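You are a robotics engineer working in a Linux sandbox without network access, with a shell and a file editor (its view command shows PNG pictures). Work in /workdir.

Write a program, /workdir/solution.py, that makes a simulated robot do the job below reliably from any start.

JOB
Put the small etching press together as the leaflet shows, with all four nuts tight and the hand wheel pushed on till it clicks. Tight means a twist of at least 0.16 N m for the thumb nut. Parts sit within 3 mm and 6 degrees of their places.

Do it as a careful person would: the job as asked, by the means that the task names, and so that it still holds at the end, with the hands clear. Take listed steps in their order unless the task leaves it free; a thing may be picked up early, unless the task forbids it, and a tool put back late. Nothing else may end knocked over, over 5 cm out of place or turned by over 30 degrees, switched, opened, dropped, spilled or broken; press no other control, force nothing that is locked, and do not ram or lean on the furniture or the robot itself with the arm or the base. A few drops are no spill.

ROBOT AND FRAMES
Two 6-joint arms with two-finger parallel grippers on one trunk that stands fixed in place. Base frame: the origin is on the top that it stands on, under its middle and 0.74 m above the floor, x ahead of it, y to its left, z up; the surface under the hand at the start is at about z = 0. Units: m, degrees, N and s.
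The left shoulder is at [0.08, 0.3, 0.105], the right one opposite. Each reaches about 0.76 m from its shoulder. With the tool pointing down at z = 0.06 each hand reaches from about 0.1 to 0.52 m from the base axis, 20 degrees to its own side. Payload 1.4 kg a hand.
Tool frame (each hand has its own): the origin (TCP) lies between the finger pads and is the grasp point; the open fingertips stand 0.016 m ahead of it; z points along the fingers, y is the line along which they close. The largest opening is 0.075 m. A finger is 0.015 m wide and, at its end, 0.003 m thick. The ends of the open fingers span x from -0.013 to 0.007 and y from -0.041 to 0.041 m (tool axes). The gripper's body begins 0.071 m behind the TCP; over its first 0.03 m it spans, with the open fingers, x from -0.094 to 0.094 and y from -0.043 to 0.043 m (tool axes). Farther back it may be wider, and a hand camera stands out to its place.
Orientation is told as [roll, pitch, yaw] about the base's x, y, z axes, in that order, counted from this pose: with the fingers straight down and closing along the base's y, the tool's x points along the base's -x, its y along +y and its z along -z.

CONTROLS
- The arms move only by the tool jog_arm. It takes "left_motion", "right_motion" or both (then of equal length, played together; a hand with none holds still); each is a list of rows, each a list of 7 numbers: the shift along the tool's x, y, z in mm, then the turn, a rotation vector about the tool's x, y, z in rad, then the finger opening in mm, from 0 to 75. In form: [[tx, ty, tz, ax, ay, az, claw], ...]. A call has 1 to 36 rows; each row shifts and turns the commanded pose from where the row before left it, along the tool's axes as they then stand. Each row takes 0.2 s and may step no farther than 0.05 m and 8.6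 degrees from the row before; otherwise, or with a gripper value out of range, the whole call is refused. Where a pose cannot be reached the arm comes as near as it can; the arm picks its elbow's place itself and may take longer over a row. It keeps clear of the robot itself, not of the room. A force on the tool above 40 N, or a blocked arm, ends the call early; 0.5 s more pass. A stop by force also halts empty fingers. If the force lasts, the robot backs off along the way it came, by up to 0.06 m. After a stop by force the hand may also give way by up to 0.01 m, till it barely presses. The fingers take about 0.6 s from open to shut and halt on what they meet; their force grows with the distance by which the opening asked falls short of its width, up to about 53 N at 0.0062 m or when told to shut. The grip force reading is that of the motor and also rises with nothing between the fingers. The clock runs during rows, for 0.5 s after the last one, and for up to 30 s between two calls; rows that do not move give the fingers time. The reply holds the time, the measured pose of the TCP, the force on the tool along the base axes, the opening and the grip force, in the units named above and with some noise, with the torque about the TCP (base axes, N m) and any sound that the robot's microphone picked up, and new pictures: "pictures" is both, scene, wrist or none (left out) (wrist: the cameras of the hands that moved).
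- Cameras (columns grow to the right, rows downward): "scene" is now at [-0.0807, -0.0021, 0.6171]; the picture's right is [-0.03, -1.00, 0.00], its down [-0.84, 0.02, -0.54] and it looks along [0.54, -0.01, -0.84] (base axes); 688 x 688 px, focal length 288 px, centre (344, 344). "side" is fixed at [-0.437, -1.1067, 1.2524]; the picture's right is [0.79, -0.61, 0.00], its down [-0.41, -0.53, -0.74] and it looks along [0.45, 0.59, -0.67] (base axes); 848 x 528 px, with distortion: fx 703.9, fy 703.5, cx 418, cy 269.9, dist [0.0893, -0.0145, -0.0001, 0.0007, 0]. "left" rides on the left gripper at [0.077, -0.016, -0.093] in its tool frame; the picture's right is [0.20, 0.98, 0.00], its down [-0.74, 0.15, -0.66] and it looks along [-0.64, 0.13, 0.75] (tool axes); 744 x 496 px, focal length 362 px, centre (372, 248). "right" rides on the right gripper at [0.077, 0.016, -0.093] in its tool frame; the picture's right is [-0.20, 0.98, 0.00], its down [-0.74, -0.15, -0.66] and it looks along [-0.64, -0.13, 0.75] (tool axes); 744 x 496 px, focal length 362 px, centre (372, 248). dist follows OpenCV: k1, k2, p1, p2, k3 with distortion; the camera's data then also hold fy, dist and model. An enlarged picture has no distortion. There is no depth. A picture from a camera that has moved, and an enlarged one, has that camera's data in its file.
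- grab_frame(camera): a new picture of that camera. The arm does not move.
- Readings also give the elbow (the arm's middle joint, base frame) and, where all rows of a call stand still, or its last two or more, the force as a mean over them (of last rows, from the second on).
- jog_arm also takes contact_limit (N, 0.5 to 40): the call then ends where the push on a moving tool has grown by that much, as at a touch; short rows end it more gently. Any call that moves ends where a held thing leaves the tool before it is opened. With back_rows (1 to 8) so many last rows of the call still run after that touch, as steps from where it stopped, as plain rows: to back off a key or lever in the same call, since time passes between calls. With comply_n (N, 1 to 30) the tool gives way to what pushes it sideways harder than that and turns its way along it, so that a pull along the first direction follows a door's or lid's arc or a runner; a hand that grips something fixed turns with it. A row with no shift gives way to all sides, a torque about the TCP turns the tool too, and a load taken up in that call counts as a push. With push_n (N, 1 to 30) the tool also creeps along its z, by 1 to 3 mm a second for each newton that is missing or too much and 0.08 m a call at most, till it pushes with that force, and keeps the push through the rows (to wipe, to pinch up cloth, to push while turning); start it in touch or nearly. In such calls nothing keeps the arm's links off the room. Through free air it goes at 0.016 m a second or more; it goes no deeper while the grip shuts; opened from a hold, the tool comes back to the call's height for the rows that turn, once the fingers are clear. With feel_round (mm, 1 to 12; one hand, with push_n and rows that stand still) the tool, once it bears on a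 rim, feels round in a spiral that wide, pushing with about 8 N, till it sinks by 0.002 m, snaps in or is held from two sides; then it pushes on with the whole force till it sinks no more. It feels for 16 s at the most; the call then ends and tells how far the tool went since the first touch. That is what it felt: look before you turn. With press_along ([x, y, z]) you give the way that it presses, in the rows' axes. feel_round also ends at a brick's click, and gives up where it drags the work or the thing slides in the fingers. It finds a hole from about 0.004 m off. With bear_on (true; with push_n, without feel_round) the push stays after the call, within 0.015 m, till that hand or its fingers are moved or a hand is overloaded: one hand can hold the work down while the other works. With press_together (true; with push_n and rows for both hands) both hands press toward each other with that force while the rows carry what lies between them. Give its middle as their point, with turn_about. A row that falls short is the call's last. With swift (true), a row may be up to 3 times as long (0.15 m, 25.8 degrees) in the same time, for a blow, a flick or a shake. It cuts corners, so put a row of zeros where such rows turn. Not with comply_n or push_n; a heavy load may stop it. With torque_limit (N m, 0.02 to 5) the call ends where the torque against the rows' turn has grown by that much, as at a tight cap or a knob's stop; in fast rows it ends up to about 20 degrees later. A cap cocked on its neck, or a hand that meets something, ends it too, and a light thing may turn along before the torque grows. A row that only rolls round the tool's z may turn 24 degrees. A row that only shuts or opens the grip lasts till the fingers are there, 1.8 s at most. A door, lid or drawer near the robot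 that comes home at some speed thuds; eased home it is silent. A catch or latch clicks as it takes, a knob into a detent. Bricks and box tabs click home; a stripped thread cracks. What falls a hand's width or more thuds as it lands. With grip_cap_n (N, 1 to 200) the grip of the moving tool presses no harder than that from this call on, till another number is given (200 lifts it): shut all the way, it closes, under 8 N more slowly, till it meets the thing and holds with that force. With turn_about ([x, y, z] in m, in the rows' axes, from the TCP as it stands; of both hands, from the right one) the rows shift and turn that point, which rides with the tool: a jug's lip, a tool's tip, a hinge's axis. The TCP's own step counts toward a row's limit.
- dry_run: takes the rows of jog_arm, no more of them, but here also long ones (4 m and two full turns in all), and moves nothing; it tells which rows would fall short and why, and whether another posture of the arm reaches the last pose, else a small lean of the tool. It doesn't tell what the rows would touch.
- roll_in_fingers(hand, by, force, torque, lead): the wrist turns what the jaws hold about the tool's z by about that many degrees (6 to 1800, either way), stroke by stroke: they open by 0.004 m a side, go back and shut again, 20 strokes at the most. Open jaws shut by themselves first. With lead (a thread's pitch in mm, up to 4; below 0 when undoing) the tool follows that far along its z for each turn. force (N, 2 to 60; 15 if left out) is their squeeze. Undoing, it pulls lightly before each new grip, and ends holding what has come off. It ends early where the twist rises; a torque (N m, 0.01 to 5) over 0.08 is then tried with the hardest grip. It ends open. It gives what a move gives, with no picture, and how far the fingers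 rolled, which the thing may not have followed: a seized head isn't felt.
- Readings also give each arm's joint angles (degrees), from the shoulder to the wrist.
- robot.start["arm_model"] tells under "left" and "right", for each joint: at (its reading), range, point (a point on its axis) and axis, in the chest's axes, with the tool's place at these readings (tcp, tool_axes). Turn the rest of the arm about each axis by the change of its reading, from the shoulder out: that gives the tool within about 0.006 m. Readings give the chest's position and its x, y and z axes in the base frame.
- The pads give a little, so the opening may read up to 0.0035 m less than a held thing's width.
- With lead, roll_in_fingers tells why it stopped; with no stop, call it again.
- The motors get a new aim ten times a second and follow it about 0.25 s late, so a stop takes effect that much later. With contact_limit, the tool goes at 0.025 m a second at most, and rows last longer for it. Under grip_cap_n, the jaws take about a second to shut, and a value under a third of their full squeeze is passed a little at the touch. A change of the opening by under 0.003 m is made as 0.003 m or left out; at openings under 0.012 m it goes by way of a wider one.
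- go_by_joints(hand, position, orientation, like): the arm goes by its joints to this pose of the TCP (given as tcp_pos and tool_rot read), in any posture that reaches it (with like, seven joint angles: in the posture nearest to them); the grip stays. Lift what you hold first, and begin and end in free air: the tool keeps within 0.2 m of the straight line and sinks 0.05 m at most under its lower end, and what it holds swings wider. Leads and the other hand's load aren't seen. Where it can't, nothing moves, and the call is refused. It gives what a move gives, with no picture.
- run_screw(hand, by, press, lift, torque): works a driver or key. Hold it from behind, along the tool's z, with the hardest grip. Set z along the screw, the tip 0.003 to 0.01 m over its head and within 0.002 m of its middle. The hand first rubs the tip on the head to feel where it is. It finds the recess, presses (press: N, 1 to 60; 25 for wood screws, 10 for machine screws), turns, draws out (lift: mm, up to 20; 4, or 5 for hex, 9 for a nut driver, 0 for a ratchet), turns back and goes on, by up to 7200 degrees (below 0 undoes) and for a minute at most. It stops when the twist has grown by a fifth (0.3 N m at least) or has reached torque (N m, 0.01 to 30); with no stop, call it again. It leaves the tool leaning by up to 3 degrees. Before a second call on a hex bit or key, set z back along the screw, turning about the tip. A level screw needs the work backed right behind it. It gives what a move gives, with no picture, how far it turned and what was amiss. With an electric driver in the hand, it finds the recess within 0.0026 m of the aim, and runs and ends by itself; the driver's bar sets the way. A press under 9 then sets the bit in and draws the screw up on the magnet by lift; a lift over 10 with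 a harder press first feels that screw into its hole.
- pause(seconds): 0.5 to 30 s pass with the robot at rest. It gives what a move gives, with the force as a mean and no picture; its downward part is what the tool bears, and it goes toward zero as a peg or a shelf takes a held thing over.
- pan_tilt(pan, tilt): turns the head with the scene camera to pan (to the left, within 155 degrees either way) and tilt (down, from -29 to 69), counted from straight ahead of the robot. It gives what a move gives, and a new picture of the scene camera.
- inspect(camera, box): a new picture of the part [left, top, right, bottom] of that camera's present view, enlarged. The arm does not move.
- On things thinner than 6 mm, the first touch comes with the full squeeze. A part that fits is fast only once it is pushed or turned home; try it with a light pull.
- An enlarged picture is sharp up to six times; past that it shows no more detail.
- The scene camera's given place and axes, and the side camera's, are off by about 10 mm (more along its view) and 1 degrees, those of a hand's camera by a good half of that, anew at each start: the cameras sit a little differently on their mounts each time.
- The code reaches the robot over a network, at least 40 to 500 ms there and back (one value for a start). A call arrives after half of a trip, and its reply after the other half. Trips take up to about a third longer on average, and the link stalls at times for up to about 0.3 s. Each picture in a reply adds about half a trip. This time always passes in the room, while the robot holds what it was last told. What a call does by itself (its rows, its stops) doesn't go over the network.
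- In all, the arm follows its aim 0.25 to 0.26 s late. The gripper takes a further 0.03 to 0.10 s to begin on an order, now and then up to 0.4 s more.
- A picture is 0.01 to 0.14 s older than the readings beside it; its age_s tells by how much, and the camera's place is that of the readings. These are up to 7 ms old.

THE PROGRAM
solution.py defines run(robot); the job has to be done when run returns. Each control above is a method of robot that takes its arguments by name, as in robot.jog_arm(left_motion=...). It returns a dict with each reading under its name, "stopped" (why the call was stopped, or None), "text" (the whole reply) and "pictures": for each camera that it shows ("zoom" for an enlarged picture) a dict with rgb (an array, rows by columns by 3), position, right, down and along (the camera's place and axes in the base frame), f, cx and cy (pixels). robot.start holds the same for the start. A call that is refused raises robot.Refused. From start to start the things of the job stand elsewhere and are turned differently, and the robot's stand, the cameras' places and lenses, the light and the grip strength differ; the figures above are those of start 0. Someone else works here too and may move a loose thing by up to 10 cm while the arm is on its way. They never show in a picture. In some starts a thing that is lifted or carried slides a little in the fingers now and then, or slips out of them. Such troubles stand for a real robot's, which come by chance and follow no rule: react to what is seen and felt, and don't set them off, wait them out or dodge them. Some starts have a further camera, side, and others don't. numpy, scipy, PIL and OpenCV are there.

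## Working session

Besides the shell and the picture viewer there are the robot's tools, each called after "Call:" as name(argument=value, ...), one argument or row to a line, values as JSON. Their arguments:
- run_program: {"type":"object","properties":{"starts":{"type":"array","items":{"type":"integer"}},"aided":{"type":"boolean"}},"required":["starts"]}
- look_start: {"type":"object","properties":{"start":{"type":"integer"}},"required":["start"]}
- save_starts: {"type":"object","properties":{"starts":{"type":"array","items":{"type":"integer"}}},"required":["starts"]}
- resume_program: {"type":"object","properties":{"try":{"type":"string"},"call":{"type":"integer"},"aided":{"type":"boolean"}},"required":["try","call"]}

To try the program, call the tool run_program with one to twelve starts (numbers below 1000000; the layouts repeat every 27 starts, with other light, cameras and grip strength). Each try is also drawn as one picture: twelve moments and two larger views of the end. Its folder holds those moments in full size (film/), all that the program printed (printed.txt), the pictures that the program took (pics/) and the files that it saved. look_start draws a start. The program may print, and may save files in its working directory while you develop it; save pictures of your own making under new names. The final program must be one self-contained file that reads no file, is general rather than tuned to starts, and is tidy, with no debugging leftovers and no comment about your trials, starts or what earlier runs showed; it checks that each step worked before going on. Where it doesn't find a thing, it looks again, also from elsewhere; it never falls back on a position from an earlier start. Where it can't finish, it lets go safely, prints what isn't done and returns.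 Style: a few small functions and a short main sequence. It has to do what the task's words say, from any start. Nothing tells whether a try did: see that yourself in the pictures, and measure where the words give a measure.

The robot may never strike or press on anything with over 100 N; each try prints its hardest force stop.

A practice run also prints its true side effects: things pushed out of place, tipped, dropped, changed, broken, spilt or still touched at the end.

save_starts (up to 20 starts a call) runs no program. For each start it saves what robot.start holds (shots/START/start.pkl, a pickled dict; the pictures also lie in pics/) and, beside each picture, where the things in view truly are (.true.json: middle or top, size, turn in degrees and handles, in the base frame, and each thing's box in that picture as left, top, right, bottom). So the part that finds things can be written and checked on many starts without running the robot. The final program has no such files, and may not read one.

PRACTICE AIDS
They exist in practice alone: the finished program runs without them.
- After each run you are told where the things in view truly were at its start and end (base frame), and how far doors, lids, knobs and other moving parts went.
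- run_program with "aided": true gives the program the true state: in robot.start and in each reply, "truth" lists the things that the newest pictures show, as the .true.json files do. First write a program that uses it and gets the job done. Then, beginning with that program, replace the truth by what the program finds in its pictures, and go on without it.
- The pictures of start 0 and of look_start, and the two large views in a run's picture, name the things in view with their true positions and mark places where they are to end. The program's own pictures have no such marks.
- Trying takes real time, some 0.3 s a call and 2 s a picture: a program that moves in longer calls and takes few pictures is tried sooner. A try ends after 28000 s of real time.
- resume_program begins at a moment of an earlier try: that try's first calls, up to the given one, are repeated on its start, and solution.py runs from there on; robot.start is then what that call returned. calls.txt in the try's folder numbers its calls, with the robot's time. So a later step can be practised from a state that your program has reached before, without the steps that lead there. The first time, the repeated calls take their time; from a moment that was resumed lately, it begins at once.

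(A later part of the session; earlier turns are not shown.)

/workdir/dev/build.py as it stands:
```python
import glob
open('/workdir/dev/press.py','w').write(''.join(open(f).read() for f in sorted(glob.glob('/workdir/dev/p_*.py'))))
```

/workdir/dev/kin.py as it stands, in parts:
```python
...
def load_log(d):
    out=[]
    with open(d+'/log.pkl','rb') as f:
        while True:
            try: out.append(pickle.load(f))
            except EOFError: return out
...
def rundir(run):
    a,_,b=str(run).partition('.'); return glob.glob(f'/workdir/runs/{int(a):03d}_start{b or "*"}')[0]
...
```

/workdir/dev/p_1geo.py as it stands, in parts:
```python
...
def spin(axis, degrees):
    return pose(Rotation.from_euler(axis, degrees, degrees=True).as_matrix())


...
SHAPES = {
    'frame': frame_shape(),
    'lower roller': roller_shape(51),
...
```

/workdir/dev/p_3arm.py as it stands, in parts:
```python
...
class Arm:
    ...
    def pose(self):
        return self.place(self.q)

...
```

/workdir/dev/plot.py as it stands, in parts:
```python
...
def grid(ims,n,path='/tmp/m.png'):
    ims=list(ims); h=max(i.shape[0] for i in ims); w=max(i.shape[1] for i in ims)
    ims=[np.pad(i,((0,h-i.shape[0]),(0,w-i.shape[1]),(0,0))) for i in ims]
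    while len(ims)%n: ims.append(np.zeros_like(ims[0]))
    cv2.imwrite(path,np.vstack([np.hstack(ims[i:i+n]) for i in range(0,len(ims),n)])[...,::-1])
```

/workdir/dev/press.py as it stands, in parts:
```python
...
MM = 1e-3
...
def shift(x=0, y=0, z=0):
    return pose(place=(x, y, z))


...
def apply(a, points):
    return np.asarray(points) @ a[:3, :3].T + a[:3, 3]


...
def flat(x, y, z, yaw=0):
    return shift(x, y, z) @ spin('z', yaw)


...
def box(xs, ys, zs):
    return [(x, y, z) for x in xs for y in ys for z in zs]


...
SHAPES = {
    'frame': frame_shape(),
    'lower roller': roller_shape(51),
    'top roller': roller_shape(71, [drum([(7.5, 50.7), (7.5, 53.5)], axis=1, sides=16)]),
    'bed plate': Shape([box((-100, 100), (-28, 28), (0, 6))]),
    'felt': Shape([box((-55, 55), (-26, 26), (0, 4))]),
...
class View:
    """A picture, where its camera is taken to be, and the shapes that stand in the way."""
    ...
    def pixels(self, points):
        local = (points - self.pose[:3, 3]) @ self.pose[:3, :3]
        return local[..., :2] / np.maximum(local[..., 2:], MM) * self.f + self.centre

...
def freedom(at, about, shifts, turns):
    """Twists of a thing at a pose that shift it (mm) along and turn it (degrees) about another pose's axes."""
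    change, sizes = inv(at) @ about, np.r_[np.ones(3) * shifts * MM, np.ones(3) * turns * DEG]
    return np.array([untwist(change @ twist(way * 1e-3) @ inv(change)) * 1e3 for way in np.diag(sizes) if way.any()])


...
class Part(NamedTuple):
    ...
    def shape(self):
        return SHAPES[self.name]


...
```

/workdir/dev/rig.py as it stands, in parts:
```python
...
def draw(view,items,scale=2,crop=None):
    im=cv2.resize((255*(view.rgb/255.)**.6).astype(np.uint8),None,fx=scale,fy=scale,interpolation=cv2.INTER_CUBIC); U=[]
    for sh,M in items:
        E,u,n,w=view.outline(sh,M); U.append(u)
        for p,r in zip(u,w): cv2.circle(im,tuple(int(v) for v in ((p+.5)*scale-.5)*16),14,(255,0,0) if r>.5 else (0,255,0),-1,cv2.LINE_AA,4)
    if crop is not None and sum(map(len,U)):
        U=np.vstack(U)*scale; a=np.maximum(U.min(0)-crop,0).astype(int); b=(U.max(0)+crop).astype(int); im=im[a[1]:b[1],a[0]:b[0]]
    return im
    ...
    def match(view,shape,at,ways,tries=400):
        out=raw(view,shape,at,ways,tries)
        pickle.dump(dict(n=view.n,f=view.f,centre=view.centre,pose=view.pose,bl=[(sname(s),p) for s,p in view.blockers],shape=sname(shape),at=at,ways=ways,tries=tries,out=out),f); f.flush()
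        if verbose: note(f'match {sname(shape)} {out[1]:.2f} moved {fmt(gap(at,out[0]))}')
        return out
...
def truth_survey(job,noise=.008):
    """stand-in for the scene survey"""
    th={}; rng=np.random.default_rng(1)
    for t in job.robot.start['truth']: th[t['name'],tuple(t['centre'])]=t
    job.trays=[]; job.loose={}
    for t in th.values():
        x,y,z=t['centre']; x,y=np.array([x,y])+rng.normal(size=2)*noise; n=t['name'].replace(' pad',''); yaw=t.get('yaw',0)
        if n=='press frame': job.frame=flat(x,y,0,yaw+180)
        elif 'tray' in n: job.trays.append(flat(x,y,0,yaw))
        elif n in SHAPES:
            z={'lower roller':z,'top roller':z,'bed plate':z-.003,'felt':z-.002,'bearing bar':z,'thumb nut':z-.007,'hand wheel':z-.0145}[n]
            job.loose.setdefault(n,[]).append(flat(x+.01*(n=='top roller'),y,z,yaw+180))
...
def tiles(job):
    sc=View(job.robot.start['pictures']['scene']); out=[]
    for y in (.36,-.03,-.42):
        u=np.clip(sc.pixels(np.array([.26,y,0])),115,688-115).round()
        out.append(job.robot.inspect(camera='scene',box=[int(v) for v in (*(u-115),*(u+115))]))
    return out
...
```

```bash
cd /workdir/dev; cat > sv.py <<'E'
"""survey data"""
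from rig import *; from plot import grid
def sets(run):
    L=load_log(rundir(run)); z=[(n,r) for n,name,kw,r in L if name=='inspect']; out=[]
    for k in range(0,len(z)-2,3):
        pics=[dict(r['pictures']['zoom'],rgb=cv2.imread(f'{rundir(run)}/im/{n:04d}_zoom.jpg')[...,::-1].copy()) for n,r in z[k:k+3]]
        th={(t['name'],tuple(t['centre'])):t for n,r in z[k:k+3] for t in r.get('truth') or [] if 'yaw' in t}
        out.append((f'{run}@{z[k][0]}',pics,list(th.values())))
    return out
S27=[f'27.{s}' for s in (28,29,30,32,33,34,35,36,37,38,39,40)]; S26=[f'26.{s}' for s in (0,1,2,4,5,6)]
def tpose(t):
    x,y,z=t['centre']; n=t['name'].replace(' pad','').replace('press ',''); yaw=t['yaw']+180
    if n not in SHAPES: return n,flat(x,y,0,yaw)
    z={'frame':0,'lower roller':z,'top roller':z,'bed plate':z-.003,'felt':z-.002,'bearing bar':z,'thumb nut':z-.007,'hand wheel':z-.0145}[n]
    return n,flat(x,y,z,yaw)@shift(y=-.01*(n=='top roller'))
E
cat > sv1.py <<'E'
from sv import *
def from_above(views):
    eye=views[0].pose[:3,3]
    x,y=np.meshgrid(np.arange(.6,0,-MM),np.arange(.62,-.68,-MM),indexing='ij')
    table=np.dstack([x,y,0*x]); rgb=np.zeros(table.shape,np.uint8)
    for v in views: cv2.remap(v.rgb,np.float32(v.pixels(table)),None,cv2.INTER_LINEAR,rgb,cv2.BORDER_TRANSPARENT)
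    return View(dict(rgb=rgb,f=eye[2]/MM,cx=(.62-eye[1])/MM+.5,cy=(.6-eye[0])/MM+.5),pose(np.array([[0,-1,0],[-1,0,0],[0,0,-1]]),eye))
if __name__=='__main__':
  ims=[]; stats={}
  for run in S27+S26:
    tag,pics,th=sets(run)[0]; top=from_above([View(p) for p in pics]); items=[]
    lg=np.log(top.smooth+3); lg-=np.median(lg[100:500,100:1200].reshape(-1,3),0); F=np.dstack([lg[...,0]-lg[...,1],lg[...,2]-lg[...,1],lg.mean(2)]); sc=[]
    for t in th:
        n,at=tpose(t)
        if n in SHAPES:
            at2,s=match(top,SHAPES[n],at,np.vstack([freedom(at,at,(10,10,2),(0,0,3)),freedom(at,top.pose,(0,0,8),0)]),600); items.append((SHAPES[n],at2)); sc.append(f'{n[-5:]} {s:.2f}')
            m=np.zeros(F.shape[:2],np.uint8); c=SHAPES[n].corners; c=c[:8] if n in('frame','bearing bar') else c[:128]
            cv2.fillConvexPoly(m,cv2.convexHull(np.int32(top.pixels(apply(at2,c)).round())),1); m=cv2.erode(m,np.ones((3,3)))
        elif 'tray' in n:
            m=np.zeros(F.shape[:2],np.uint8); cv2.fillConvexPoly(m,cv2.convexHull(np.int32(top.pixels(apply(at,box((-.11,.11),(-.11,.11),(.005,)))).round())),1); n='tray'
        else: continue
        stats.setdefault(n,[]).append(np.percentile(F[m>0],[15,50,85],axis=0))
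    stats.setdefault('table',[]).append(np.percentile(F[380:500,500:750].reshape(-1,3),[5,50,95],axis=0))
    print(tag,sc); ims.append(cv2.resize(draw(top,items,1),None,fx=.6,fy=.6,interpolation=cv2.INTER_AREA))
  for n,v in stats.items():
    v=np.array(v); print(f'{n:13s}','median',v[:,1].mean(0).round(2),'sd',v[:,1].std(0).round(2),'min',v[:,1].min(0).round(2),'max',v[:,1].max(0).round(2),'inner spread',((v[:,2]-v[:,0]).mean(0)/2).round(2))
  grid(ims[:8],2)
E
python3 sv1.py
```

```text
27.28@6 ['frame 0.83', 'oller 0.76', 'plate 0.87', 'felt 0.86', 'oller 0.74', 'g bar 0.96', 'g bar 0.97', 'b nut 0.99', 'b nut 0.99', 'b nut 1.00', 'b nut 1.00', 'wheel 0.88']
27.29@6 ['frame 0.92', 'oller 0.67', 'plate 0.86', 'felt 0.58', 'oller 0.66', 'g bar 0.96', 'g bar 0.98', 'b nut 0.99', 'b nut 0.99', 'b nut 0.99', 'b nut 0.98', 'wheel 0.91']
27.30@6 ['frame 0.90', 'oller 0.68', 'plate 0.83', 'felt 0.71', 'oller 0.70', 'g bar 0.89', 'g bar 0.87', 'b nut 0.99', 'b nut 0.71', 'b nut 0.99', 'b nut 0.99', 'wheel 0.90']
27.32@6 ['frame 0.86', 'oller 0.72', 'plate 0.83', 'felt 0.83', 'oller 0.76', 'g bar 0.98', 'g bar 0.96', 'b nut 1.00', 'b nut 1.00', 'b nut 0.99', 'b nut 1.00', 'wheel 0.92']
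27.33@6 ['frame 0.84', 'oller 0.72', 'plate 0.92', 'felt 0.77', 'oller 0.70', 'g bar 0.94', 'g bar 0.95', 'b nut 0.99', 'b nut 0.99', 'b nut 0.99', 'b nut 0.99', 'wheel 0.89']
27.34@6 ['frame 0.87', 'oller 0.72', 'plate 0.87', 'felt 0.89', 'oller 0.71', 'g bar 0.97', 'g bar 0.96', 'b nut 0.99', 'b nut 0.65', 'b nut 1.00', 'b nut 1.00', 'wheel 0.84']
27.35@6 ['frame 0.84', 'oller 0.69', 'plate 0.76', 'felt 0.70', 'oller 0.66', 'g bar 0.97', 'g bar 0.94', 'b nut 1.00', 'b nut 0.99', 'b nut 0.99', 'b nut 0.99', 'wheel 0.90']
27.36@6 ['frame 0.84', 'oller 0.82', 'plate 0.84', 'felt 0.64', 'oller 0.75', 'g bar 0.95', 'g bar 0.96', 'b nut 0.99', 'b nut 0.93', 'b nut 1.00', 'b nut 0.99', 'wheel 0.89']
27.37@6 ['frame 0.89', 'oller 0.68', 'plate 0.75', 'felt 0.72', 'oller 0.71', 'g bar 0.95', 'g bar 0.96', 'b nut 0.99', 'b nut 1.00', 'b nut 1.00', 'b nut 0.99', 'wheel 0.84']
27.38@6 ['frame 0.88', 'oller 0.79', 'plate 0.92', 'felt 0.88', 'oller 0.67', 'g bar 0.95', 'g bar 0.93', 'b nut 0.99', 'b nut 0.99', 'b nut 0.99', 'b nut 0.97', 'wheel 0.90']
27.39@6 ['frame 0.90', 'oller 0.69', 'plate 0.70', 'felt 0.71', 'oller 0.62', 'g bar 0.94', 'g bar 0.87', 'b nut 0.99', 'b nut 1.00', 'b nut 0.99', 'b nut 0.99', 'wheel 0.87']
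27.40@6 ['frame 0.88', 'oller 0.67', 'plate 0.91', 'felt 0.68', 'oller 0.71', 'g bar 0.97', 'g bar 0.99', 'b nut 0.97', 'b nut 0.99', 'b nut 1.00', 'b nut 0.99', 'wheel 0.89']
26.0@9 ['frame 0.80', 'oller 0.71', 'plate 0.80', 'felt 0.84', 'oller 0.73', 'g bar 0.96', 'g bar 0.91', 'b nut 0.99', 'b nut 0.99', 'b nut 0.99', 'b nut 0.59', 'wheel 0.86']
26.1@9 ['frame 0.84', 'oller 0.76', 'plate 0.80', 'felt 0.80', 'oller 0.68', 'g bar 0.95', 'g bar 0.97', 'b nut 0.99', 'b nut 0.99', 'b nut 1.00', 'b nut 1.00', 'wheel 0.85']
26.2@9 ['frame 0.87', 'oller 0.67', 'plate 0.72', 'felt 0.86', 'oller 0.72', 'g bar 0.89', 'g bar 0.89', 'b nut 0.99', 'b nut 0.99', 'b nut 0.99', 'b nut 0.98', 'wheel 0.90']
26.4@9 ['frame 0.88', 'oller 0.59', 'plate 0.84', 'felt 0.64', 'oller 0.75', 'g bar 0.96', 'g bar 0.97', 'b nut 0.99', 'b nut 1.00', 'b nut 0.99', 'b nut 1.00', 'wheel 0.89']
26.5@9 ['frame 0.88', 'oller 0.55', 'plate 0.78', 'felt 0.67', 'oller 0.71', 'g bar 0.91', 'g bar 0.90', 'b nut 0.99', 'b nut 0.99', 'b nut 0.96', 'b nut 0.99', 'wheel 0.90']
26.6@9 ['frame 0.93', 'oller 0.69', 'plate 0.89', 'felt 0.64', 'oller 0.75', 'g bar 0.96', 'g bar 0.98', 'b nut 0.99', 'b nut 0.99', 'b nut 0.99', 'b nut 0.99', 'wheel 0.83']
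frame         median [-0.49  0.41 -1.16] sd [0.04 0.02 0.1 ] min [-0.56  0.36 -1.32] max [-0.4   0.45 -0.96] inner spread [0.13 0.07 0.39]
lower roller  median [-0.06  0.12 -0.56] sd [0.02 0.02 0.15] min [-0.1  0.1 -0.9] max [-0.03  0.17 -0.35] inner spread [0.12 0.08 0.44]
bed plate     median [-0.24  0.   -0.92] sd [0.03 0.03 0.16] min [-0.27 -0.05 -1.2 ] max [-0.18  0.09 -0.55] inner spread [0.03 0.02 0.09]
felt          median [-0.08  0.14  0.37] sd [0.01 0.02 0.05] min [-0.11  0.11  0.27] max [-0.06  0.17  0.46] inner spread [0.   0.01 0.03]
top roller    median [-0.05  0.11 -0.54] sd [0.02 0.02 0.15] min [-0.1   0.09 -0.89] max [-0.02  0.16 -0.33] inner spread [0.12 0.08 0.43]
bearing bar   median [ 0.18 -0.51 -0.56] sd [0.05 0.12 0.42] min [ 0.07 -0.75 -1.34] max [ 0.28 -0.35  0.06] inner spread [0.23 0.28 0.71]
thumb nut     median [-0.04  0.11 -1.12] sd [0.03 0.03 0.32] min [-0.09 -0.02 -1.9 ] max [ 0.06  0.16 -0.5 ] inner spread [0.1  0.11 0.82]
hand wheel    median [ 0.73  0.06 -0.48] sd [0.15 0.03 0.16] min [ 0.5  -0.01 -0.76] max [ 1.07  0.12 -0.25] inner spread [0.21 0.05 0.38]
tray          median [ 0.28 -0.09 -0.71] sd [0.06 0.03 0.2 ] min [-0.01 -0.14 -0.94] max [0.34 0.   0.16] inner spread [0.2  0.09 0.35]
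table         median [-0.01  0.01  0.08] sd [0.01 0.01 0.03] min [-0.03 -0.01  0.03] max [0.   0.02 0.15] inner spread [0.04 0.04 0.11]
```

View /tmp/m.png

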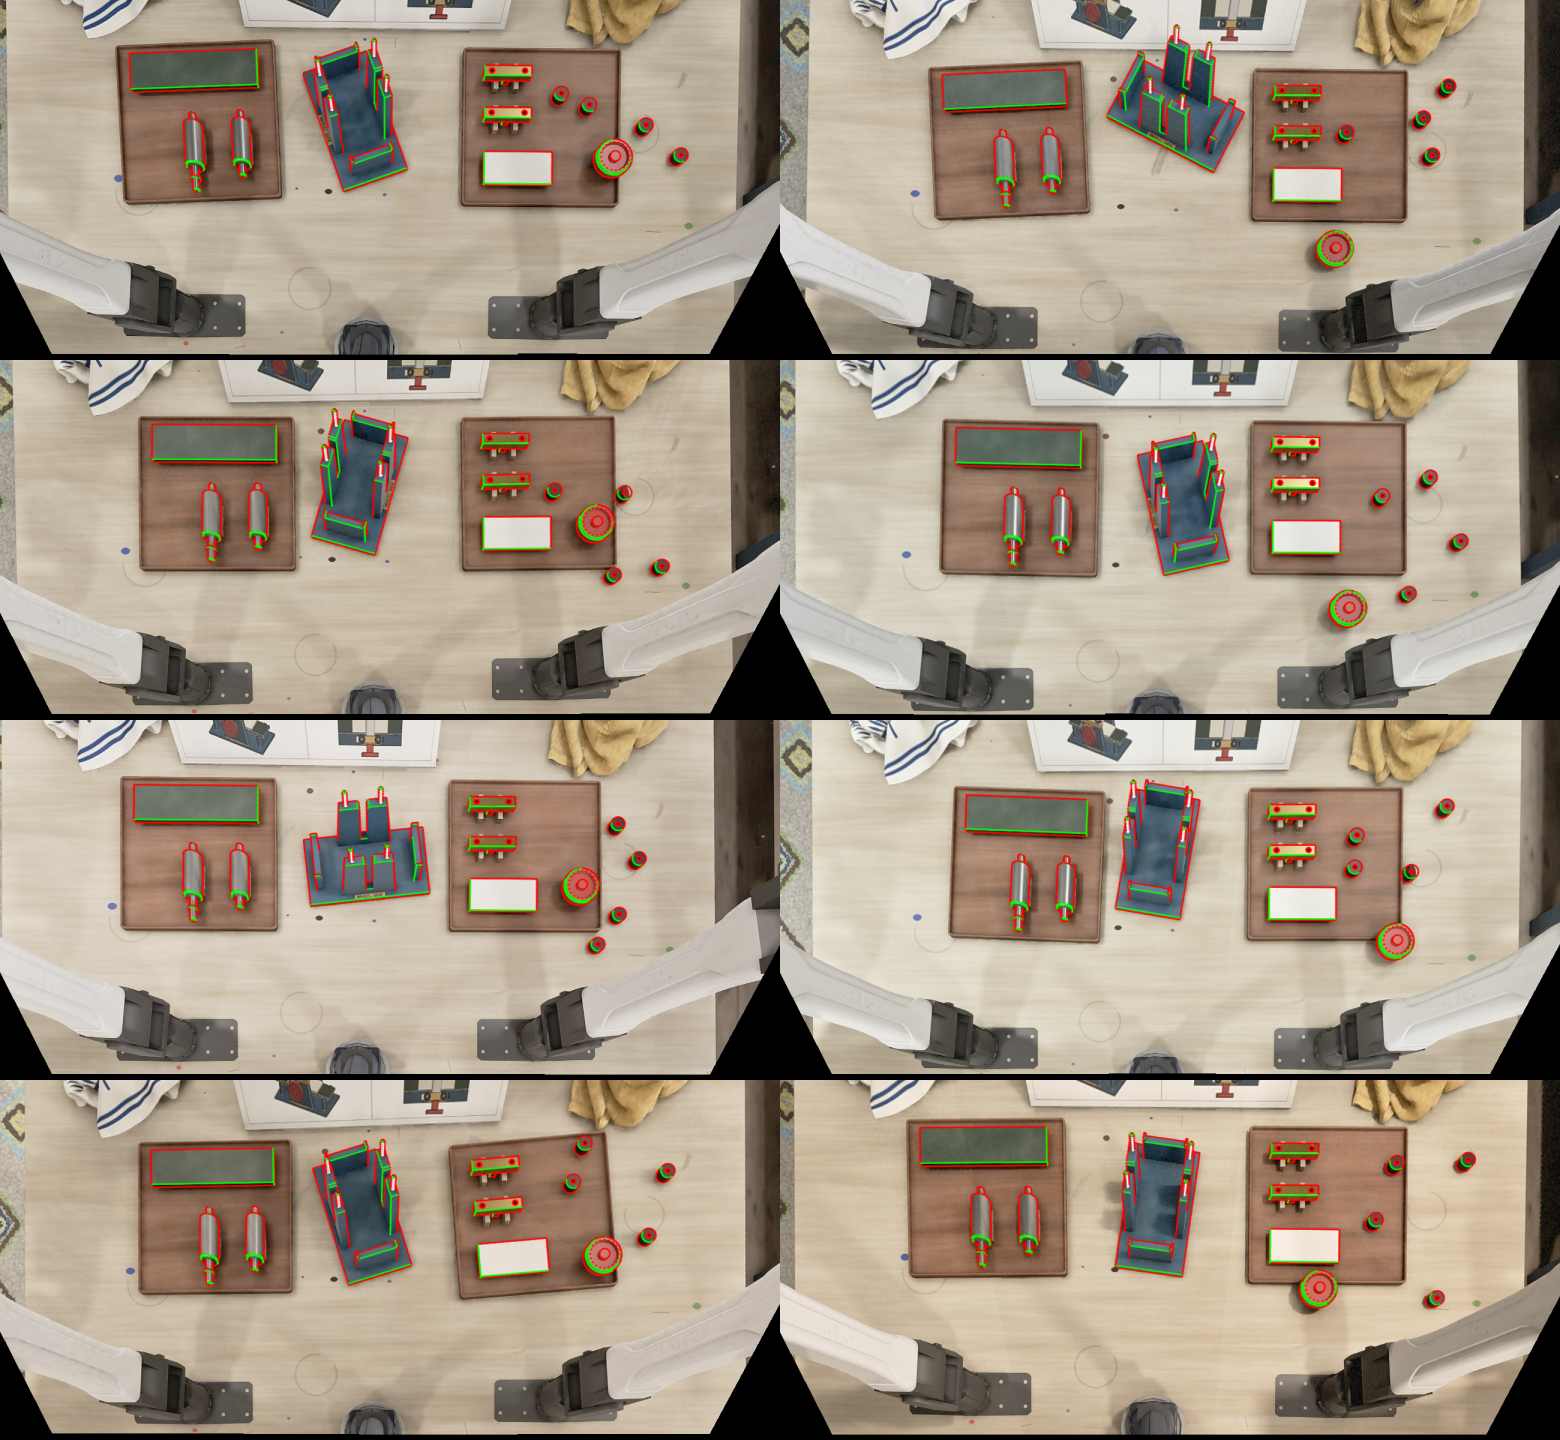

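```bash
cd /workdir/dev; cat > p_4find.py <<'E'
# ---------------------------------------------------------------- finding things

# Against the table's: log of red to green, of blue to green and of brightness; then how far each strays.
COLOURS = {
    'table': (0, 0, -.2, .08, .06, .35), 'tray': (.3, -.09, -.85, .13, .09, .4),
    'frame': (-.49, .41, -1.25, .22, .15, .6), 'lower roller': (-.06, .12, -.65, .1, .07, .45),
    'bed plate': (-.24, 0, -1, .1, .1, .45), 'felt': (-.07, .13, .25, .08, .07, .25),
    'bearing bar': (.18, -.55, -.6, .2, .25, 1), 'thumb nut': (-.06, .13, -1.9, .15, .15, .45),
    'hand wheel': (.78, .06, -.55, .3, .12, .6),
}
LYING = {'lower roller': .019, 'bed plate': .013, 'felt': .013, 'bearing bar': .016, 'thumb nut': .002, 'hand wheel': .003}
TABLE = np.dstack(np.meshgrid(np.arange(.62, 0, -MM), np.arange(.64, -.68, -MM), 0, indexing='ij'))


class Overhead(View):
    """Pictures taken from one place, redrawn as one that looks straight down, and sorted by colour."""

    def __init__(self, views):
        eye, rgb = views[0].pose[:3, 3], np.zeros(TABLE.shape, np.uint8)
        for view in views:
            cv2.remap(view.rgb, np.float32(view.pixels(TABLE)), None, cv2.INTER_LINEAR, rgb, cv2.BORDER_TRANSPARENT)
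        cy, cx, _ = (TABLE[0, 0] - eye) / MM + .5
        super().__init__(dict(rgb=rgb, f=eye[2] / MM, cx=cx, cy=cy), flat(*eye, -90) @ spin('x', 180))
        red, green, blue = np.log(self.smooth[::2, ::2] + 3).transpose(2, 0, 1)
        tint = np.dstack([red - green, blue - green, (red + green + blue) / 3])
        shown = tint[rgb[::2, ::2].any(2)]
        tint -= np.median(shown[shown[:, 2] > np.quantile(shown[:, 2], .6)], 0)
        costs = [(((tint - c[:3]) / c[3:]) ** 2 / 2 + np.log(c[3:])).sum(2) for c in COLOURS.values()]
        self.kinds = np.argmin(costs, 0)

    def blobs(self, name):
        """Poses at which a thing's footprint covers its colour and its surroundings do not, best first."""
        corners = SHAPES[name].corners + (0, 0, LYING.get(name, 0))
        mask, merits = np.float32(self.kinds == list(COLOURS).index(name)), []
        yaws, size = np.arange(0, 180, 10), int(norm(corners[:, :2], axis=1).max() / .002) + 6
        for yaw in yaws:
            inside = np.zeros((2 * size + 1,) * 2, np.float32)
            outline = size - apply(spin('z', yaw), corners)[:, 1::-1] / .002
            cv2.fillConvexPoly(inside, cv2.convexHull(np.int32(outline.round())), 1)
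            ring = cv2.dilate(inside, np.ones((9, 9))) - inside
            merits.append(cv2.filter2D(mask, -1, inside / inside.sum() - ring / ring.sum() * .6))
        merit, yaw, eye = np.max(merits, 0), yaws[np.argmax(merits, 0)], self.pose[:3, 3]
        peaks = np.argwhere((merit == cv2.dilate(merit, np.ones((17, 17)))) & (merit > .25))
        for row, column in sorted(peaks, key=lambda peak: -merit[tuple(peak)])[:10]:
            ray = self.pose[:3, :3] @ np.r_[(2 * column, 2 * row) - self.centre, self.f]
            x, y, _ = eye + ray * (np.median(corners[:, 2]) - eye[2]) / ray[2]
            if x < .53:
                yield flat(x, y, LYING.get(name, 0), yaw[row, column])

    def fit(self, shape, guess, spread=1):
        ways = np.vstack([freedom(guess, guess, (4 * spread, 4 * spread, 0), (0, 0, 4 * spread)),
                          freedom(guess, shift(*self.pose[:3, 3]), (0, 0, 10), 0)])
        return match(self, shape, guess, ways, 200 * spread ** 2)
E
sed -i "s|^    'frame': frame_shape(),|    'frame': frame_shape(),\n    'tray': Shape([box((-126, 126), (-125, 125), (0, 14))], step=5),|" p_1geo.py; python3 build.py
cat > sv2.py <<'E'
from sv import *
import time
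ims=[]
for run in (S27+S26)[int(sys.argv[1]):int(sys.argv[2])]:
    tag,pics,th=sets(run)[0]; t0=time.time(); top=Overhead([View(p) for p in pics]); T=[tpose(t) for t in th]; out=[]
    for name in list(COLOURS)[1:]:
        for g in top.blobs(name):
            at,s=top.fit(SHAPES[name],g,3 if name=='frame' else 1)
            d=min([norm((a[:2,3]-at[:2,3])) for n,a in T if name[-4:] in n]+[1])
            out.append(f"{name[-4:]}{'+' if d<.04 else '-'}{s:.2f}"+('' if d<.04 or s<.45 else str(at[:2,3].round(2))))
    print(tag,f'{time.time()-t0:.1f}s',' '.join(out))
    pal=np.array([(200,190,160),(120,70,40),(0,0,255),(150,150,150),(0,160,0),(255,255,255),(255,220,0),(0,0,0),(255,0,0)],np.uint8); ims.append(pal[top.kinds])
grid(ims[:8],2)
E
python3 sv2.py 0 18
```

```text
27.28@6 5.2s tray+0.88 tray+0.76 tray+0.23 tray-0.54[0.32 0.28] tray+0.44 tray-0.21 tray-0.21 tray-0.43 rame+0.41 rame+0.83 ller-0.32 ller+0.73 ller-0.29 ller+0.75 ller+0.75 ller-0.52[ 0.05 -0.35] ller-0.53[ 0.05 -0.36] ller-0.37 ller-0.52[ 0.   -0.02] ller-0.42 late+0.87 late+0.88 felt+0.86 felt-0.30 felt-0.33 felt-0.31 felt-0.34 felt-0.26  bar+0.96  bar+0.94  bar+0.91  bar+0.90  bar-0.50[0.32 0.27]  bar-0.56[ 0.52 -0.39]  nut-0.40  nut-0.00  nut-0.23  nut-0.00  nut-0.50[ 0.05 -0.01]  nut-0.45  nut-0.55[ 0.   -0.25]  nut-0.28  nut-0.38  nut-0.41 heel+0.79
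27.29@6 4.7s tray+0.73 tray-0.41 tray+0.82 tray+0.85 tray+0.61 tray+0.52 tray+0.53 tray-0.28 tray-0.44 tray-0.28 rame+0.55 ller+0.68 ller+0.64 ller-0.41 ller-0.56[0.42 0.57] ller-0.43 ller-0.30 ller-0.28 ller-0.33 ller-0.34 late+0.85 felt+0.58 felt-0.29 felt-0.22 felt-0.36 felt-0.68[ 0.53 -0.18] felt-0.27  bar+0.96  bar+0.97  bar-0.39  bar-0.49[ 0.5  -0.45]  bar-0.47[ 0.48 -0.41]  bar-0.59[ 0.49 -0.4 ]  nut+0.99  nut+0.99  nut+0.99  nut+0.99  nut-0.00  nut-0.00  nut-0.34  nut-0.35  nut-0.41  nut-0.41 heel+0.91
27.30@6 4.5s tray+0.72 tray+0.67 tray-0.62[ 0.42 -0.28] tray-0.54[ 0.39 -0.32] tray+0.91 tray-0.45 tray+0.59 tray-0.46[0.38 0.31] tray-0.42 tray-0.29 rame+0.46 ller+0.70 ller+0.73 ller-0.30 ller-0.35 ller-0.28 ller-0.38 ller-0.52[ 0.02 -0.  ] ller-0.31 ller-0.42 late+0.83 felt+0.64 felt-0.35 felt-0.35 felt-0.51[ 0.19 -0.54] felt-0.34 felt-0.33  bar+0.93  bar+0.94  bar-0.49[ 0.53 -0.42]  bar-0.42  bar-0.49[0.31 0.17]  nut+1.00  nut+1.00  nut-0.22  nut-0.40  nut-0.33  nut-0.41  nut-0.40  nut+0.71  nut-0.33  nut-0.00 heel+0.90
27.32@6 5.1s tray+0.65 tray-0.52[ 0.38 -0.33] tray-0.58[0.32 0.21] tray+0.84 tray-0.51[0.37 0.27] tray-0.41 tray-0.41 tray-0.38 tray-0.31 rame+0.37 ller-0.30 ller-0.29 ller+0.75 ller+0.79 ller+0.79 ller+0.80 ller-0.57[ 0.02 -0.34] ller-0.29 late+0.85 late+0.85 felt+0.82 felt-0.35 felt-0.38 felt-0.32 felt-0.40  bar+0.98  bar+0.98  bar+0.96  bar+0.96  bar-0.51[ 0.52 -0.44]  bar-0.38  nut-0.41  nut-0.32  nut-0.00  nut-0.00  nut-0.00  nut-0.68[-0.   -0.48]  nut-0.38  nut-0.46[0.02 0.02]  nut-0.40 heel+0.92
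27.33@6 5.1s tray+0.76 tray+0.84 tray+0.83 tray+0.53 tray-0.43 tray-0.46[0.38 0.35] tray-0.44 tray-0.38 tray-0.38 tray-0.28 rame+0.84 ller-0.26 ller+0.70 ller-0.60[0.02 0.02] ller-0.29 ller+0.79 ller+0.77 ller+0.77 ller-0.26 ller-0.31 ller-0.29 late+0.96 late+0.94 felt+0.69 felt+0.70 felt+0.69 felt+0.69 felt-0.30 felt-0.32  bar+0.95  bar+0.93  bar-0.25  bar-0.10  bar-0.27  bar-0.29  bar-0.19  bar-0.17  bar-0.18  nut+0.99  nut+0.99  nut-0.46[0.04 0.01]  nut-0.40  nut-0.20  nut-0.38  nut-0.00  nut-0.51[0.01 0.06]  nut-0.60[-0.   -0.28]  nut-0.38 heel+0.89
27.34@6 5.0s tray+0.71 tray-0.98[0.37 0.21] tray-0.68[0.35 0.2 ] tray-0.51[ 0.37 -0.32] tray+0.79 tray+0.64 tray-0.51[0.37 0.24] tray-0.38 tray-0.28 tray-0.23 rame+0.55 ller-0.32 ller-0.24 ller+0.71 ller+0.71 ller+0.72 ller+0.70 ller+0.76 ller+0.75 ller+0.75 ller-0.36 late+0.72 felt+0.59 felt+0.59 felt-0.31 felt-0.34 felt-0.48[0.53 0.14]  bar+0.97  bar+0.96  bar+0.96  bar-0.44  bar-0.40  bar-0.08  nut-0.37  nut-0.43  nut+0.65  nut-0.39  nut-0.00  nut-0.00  nut-0.35  nut-0.35  nut-0.41  nut-0.41 heel+0.83
27.35@6 4.6s tray+0.77 tray+0.69 tray+0.60 tray+0.61 tray+0.52 tray-0.34 tray-0.42 tray-0.26 tray-0.25 tray-0.22 rame+0.85 ller+0.70 ller-0.30 ller-0.19 ller+0.72 ller+0.74 ller-0.47[ 0.02 -0.01] ller-0.47[ 0.04 -0.35] ller-0.31 ller-0.39 ller-0.30 late+0.67 felt+0.67 felt-0.35 felt-0.41 felt-0.32 felt-0.33 felt-0.34  bar+0.95  bar+0.92  bar-0.36  bar-0.33  bar-0.51[ 0.53 -0.35]  bar-0.45[ 0.53 -0.44]  bar-0.35  nut-0.41  nut-0.34  nut-0.41  nut-0.00  nut-0.45  nut-0.63[-0.   -0.51]  nut-0.00  nut-0.38 heel+0.88
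27.36@6 3.9s tray+0.85 tray+0.50 tray+0.75 tray-0.19 tray-0.53[0.32 0.27] tray-0.56[ 0.42 -0.28] tray-0.50[0.4  0.33] tray-0.42 tray-0.32 rame+0.45 ller+0.77 ller-0.27 ller-0.45[ 0.04 -0.01] ller+0.73 ller-0.22 ller-0.49[ 0.   -0.04] ller-0.36 ller-0.21 ller-0.52[ 0.15 -0.54] late+0.84 felt+0.76 felt-0.42 felt-0.52[0.22 0.6 ] felt-0.23 felt-0.41  bar+0.86  bar+0.87  bar-0.40  bar-0.40  nut+0.91  nut+0.99  nut-0.00  nut-0.00  nut-0.26  nut-0.56[0.13 0.33]  nut-0.45  nut-0.60[ 0.   -0.04]  nut-0.37  nut-0.30 heel+0.90 heel+0.90
27.37@6 4.8s tray-0.75[ 0.36 -0.23] tray-0.52[ 0.37 -0.26] tray+0.82 tray-0.64[ 0.39 -0.23] tray-0.37 tray-0.41 tray-0.31 rame+0.89 ller-0.38 ller+0.74 ller-0.40 ller-0.17 ller+0.68 ller-0.27 ller-0.53[ 0.14 -0.58] ller-0.32 ller-0.47[ 0.11 -0.51] ller-0.43 late+0.75 late+0.76 felt+0.72 felt-0.41 felt-0.43 felt-0.23 felt-0.43  bar+0.92  bar+0.92  bar+0.93  bar+0.94  bar-0.44  bar-0.42  nut-0.35  nut-0.00  nut-0.40  nut-0.00  nut-0.33  nut-0.44  nut-0.34  nut-0.25  nut-0.63[0.1  0.33]  nut-0.51[ 0.07 -0.27] heel+0.85
27.38@6 4.8s tray-0.82[ 0.3  -0.16] tray-0.39 tray-0.21 tray+0.78 tray-0.16 tray-0.31 tray-0.37 tray-0.34 tray-0.38 rame+0.88 ller-0.63[0.06 0.37] ller-0.27 ller-0.28 ller-0.40 ller-0.42 ller-0.45 ller-0.36 ller-0.36 ller-0.34 ller-0.49[ 0.   -0.37] late+0.69 felt+0.88 felt-0.69[ 0.52 -0.12] felt-0.31 felt-0.31 felt-0.64[0.51 0.04] felt-0.32 felt-0.31 felt-0.34 felt-0.34 felt-0.31  bar+0.89  bar+0.87  bar-0.32  bar-0.34  bar+0.85  bar+0.84  bar+0.80  bar-0.49[ 0.5  -0.22]  bar-0.27  nut-0.41  nut-0.47[0.   0.34]  nut-0.43  nut-0.18  nut-0.00  nut-0.28  nut-0.00  nut-0.41  nut-0.35  nut-0.45 heel+0.89 heel-0.49[0.52 0.2 ] heel-0.56[0.52 0.18] heel-0.57[0.52 0.18] heel-0.57[0.52 0.18] heel-0.55[0.52 0.18] heel-0.55[0.52 0.18] heel-0.54[0.52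 0.18] heel-0.50[0.51 0.2 ] heel-0.51[0.51 0.2 ]
27.39@6 4.8s tray-0.87[ 0.35 -0.23] tray-0.75[ 0.36 -0.23] tray-0.39 tray-0.26 tray+0.82 tray-0.25 tray-0.36 tray-0.40 tray-0.43 tray-0.25 rame+0.90 ller-0.53[ 0.09 -0.46] ller-0.55[ 0.1  -0.49] ller-0.39 ller-0.62[ 0.11 -0.57] ller+0.69 ller-0.39 ller-0.35 ller-0.59[0.08 0.36] ller-0.30 ller-0.33 late+0.69 late+0.56 late+0.57 late+0.57 late+0.58 late+0.58 late+0.59 late+0.59 felt+0.71 felt-0.51[ 0.15 -0.53] felt-0.47[ 0.11 -0.43]  bar+0.89  bar-0.79[-0.   -0.07]  bar-0.77[-0.   -0.07]  bar+0.93  bar+0.93  bar-0.72[-0.    0.48]  bar-0.70[-0.    0.47]  bar-0.72[-0.    0.47]  bar-0.72[-0.    0.47]  bar-0.72[-0.    0.47]  nut-0.37  nut-0.36  nut-0.40  nut-0.33  nut-0.38  nut-0.45[ 0.04 -0.38]  nut-0.33 heel+0.87
27.40@6 6.2s tray+0.60 tray+0.78 tray+0.61 tray-0.39 tray+0.39 tray-0.28 tray-0.40 tray-0.24 tray-0.24 rame+0.88 rame-0.31 rame-0.35 ller-0.35 ller-0.31 ller-0.46[ 0.02 -0.02] ller-0.40 ller+0.63 ller+0.69 ller+0.68 ller-0.36 ller-0.44 ller-0.38 late+0.89 felt+0.63 felt-0.52[0.53 0.08] felt-0.25 felt-0.27 felt-0.29 felt-0.34  bar+0.97  bar+0.99  bar-0.74[0.   0.04]  bar-0.72[-0.   -0.05]  bar-0.70[-0.   -0.22]  bar-0.74[0.   0.04]  bar-0.72[-0.   -0.05]  bar-0.70[-0.   -0.22]  bar-0.65[-0.    0.02]  bar-0.67[-0.    0.01]  nut-0.42  nut-0.30  nut-0.42  nut-0.35  nut-0.31  nut-0.25  nut-0.67[ 0.11 -0.33]  nut-0.36  nut-0.39  nut-0.60[0.11 0.3 ] heel+0.87
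26.0@9 4.9s tray-0.93[ 0.39 -0.23] tray-0.83[ 0.4  -0.23] tray+0.45 tray+0.65 tray+0.38 tray-0.34 tray-0.32 tray-0.26 rame+0.80 ller-0.27 ller-0.39 ller-0.59[ 0.01 -0.  ] ller-0.22 ller+0.70 ller+0.70 ller+0.71 ller+0.69 ller-0.39 ller-0.65[ 0.01 -0.03] late+0.80 felt+0.60 felt+0.60 felt-0.35 felt-0.29 felt-0.36  bar+0.97  bar+0.93  bar+0.94  bar-0.05  bar-0.45[ 0.52 -0.3 ]  bar-0.23  bar-0.49[ 0.53 -0.38]  nut-0.35  nut-0.36  nut-0.33  nut-0.38  nut-0.58[0.03 0.05]  nut-0.33  nut-0.00  nut-0.32  nut-0.06  nut-0.52[0.   0.48] heel+0.86
26.1@9 4.2s tray+0.78 tray-0.56[ 0.42 -0.26] tray+0.44 tray+0.41 tray-0.37 tray-0.21 rame+0.63 ller-0.25 ller-0.32 ller+0.72 ller+0.71 ller+0.67 ller-0.27 ller-0.34 ller-0.70[-0.   -0.02] ller-0.70[-0.   -0.02] ller-0.38 late+0.80 felt+0.77 felt-0.32 felt-0.47[0.08 0.45] felt-0.30  bar+0.97  bar+0.98  bar-0.42  bar-0.17  bar-0.20  nut-0.42  nut-0.31  nut-0.29  nut-0.00  nut-0.38  nut-0.35  nut-0.31  nut-0.30  nut-0.53[ 0.04 -0.01]  nut-0.27 heel+0.86
26.2@9 5.7s tray+0.84 tray+0.67 tray+0.48 tray+0.32 tray+0.85 tray-0.18 tray-0.33 tray-0.23 tray-0.34 tray-0.10 rame+0.52 rame+0.27 ller+0.67 ller+0.69 ller-0.28 ller-0.41 ller-0.25 ller-0.74[ 0.   -0.02] ller+0.70 ller+0.70 ller-0.31 ller-0.42 late+0.75 felt+0.87 felt-0.19 felt-0.37 felt-0.32 felt-0.21 felt-0.33  bar+0.88  bar+0.89  bar+0.89  bar-0.42  bar-0.31  bar-0.41  nut+0.99  nut+0.99  nut+0.99  nut-0.41  nut-0.43  nut-0.00  nut-0.45  nut-0.43  nut-0.40  nut-0.35 heel+0.90
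26.4@9 5.7s tray+0.93 tray+0.78 tray+0.49 tray-0.62[0.34 0.22] tray-0.77[0.35 0.23] tray-0.44 tray-0.38 tray-0.28 tray-0.35 rame+0.88 ller+0.77 ller-0.90[ 0.21 -0.66] ller-0.27 ller+0.69 ller-0.28 ller-0.46[ 0.03 -0.36] ller-0.28 ller-0.37 ller-0.37 late+0.79 late+0.77 felt+0.70 felt-0.45 felt-0.33 felt-0.29 felt-0.35 felt-0.29  bar+0.95  bar+0.95  bar+0.97  bar-0.48[ 0.52 -0.38]  bar-0.44  bar-0.40  bar-0.40  bar-0.52[ 0.5  -0.66]  nut-0.42  nut-0.00  nut-0.41  nut-0.26  nut-0.00  nut-0.31  nut-0.17  nut-0.50[0.  0.2]  nut-0.66[ 0.03 -0.02]  nut-0.16 heel+0.89
26.5@9 6.2s tray+0.78 tray+0.41 tray-0.73[0.39 0.22] tray-0.62[0.36 0.21] tray+0.67 tray-0.39 tray-0.39 tray-0.35 tray-0.47[ 0.27 -0.27] tray-0.41 rame+0.88 ller+0.64 ller+0.61 ller+0.80 ller+0.81 ller-0.25 ller-0.21 ller-0.36 ller-0.44 ller-0.34 late+0.74 felt+0.64 felt+0.66 felt-0.36 felt-0.27  bar+0.91  bar+0.92  bar+0.87  bar-0.51[ 0.51 -0.34]  bar-0.39  bar-0.54[ 0.49 -0.38]  nut+1.00  nut+0.96  nut+0.99  nut+0.99  nut-0.40  nut-0.33  nut-0.34  nut-0.29 heel+0.90
26.6@9 4.4s tray+0.67 tray+0.81 tray+0.76 tray-0.46[ 0.41 -0.28] tray+0.57 tray+0.55 tray-0.25 tray-0.29 tray-0.48[0.36 0.14] tray-0.34 rame+0.93 ller-0.32 ller-0.30 ller+0.78 ller+0.80 ller+0.68 ller-0.40 ller-0.40 ller-0.29 ller-0.31 late+0.89 felt+0.64 felt-0.30 felt-0.34 felt-0.42 felt-0.32  bar+0.97  bar+0.97  bar-0.51[ 0.52 -0.35]  bar-0.44  bar-0.62[ 0.51 -0.39]  nut-0.42  nut-0.00  nut-0.21  nut-0.43  nut-0.51[ 0.02 -0.3 ]  nut-0.49[0.06 0.37]  nut-0.00  nut-0.42  nut-0.00  nut-0.18 heel+0.84
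```

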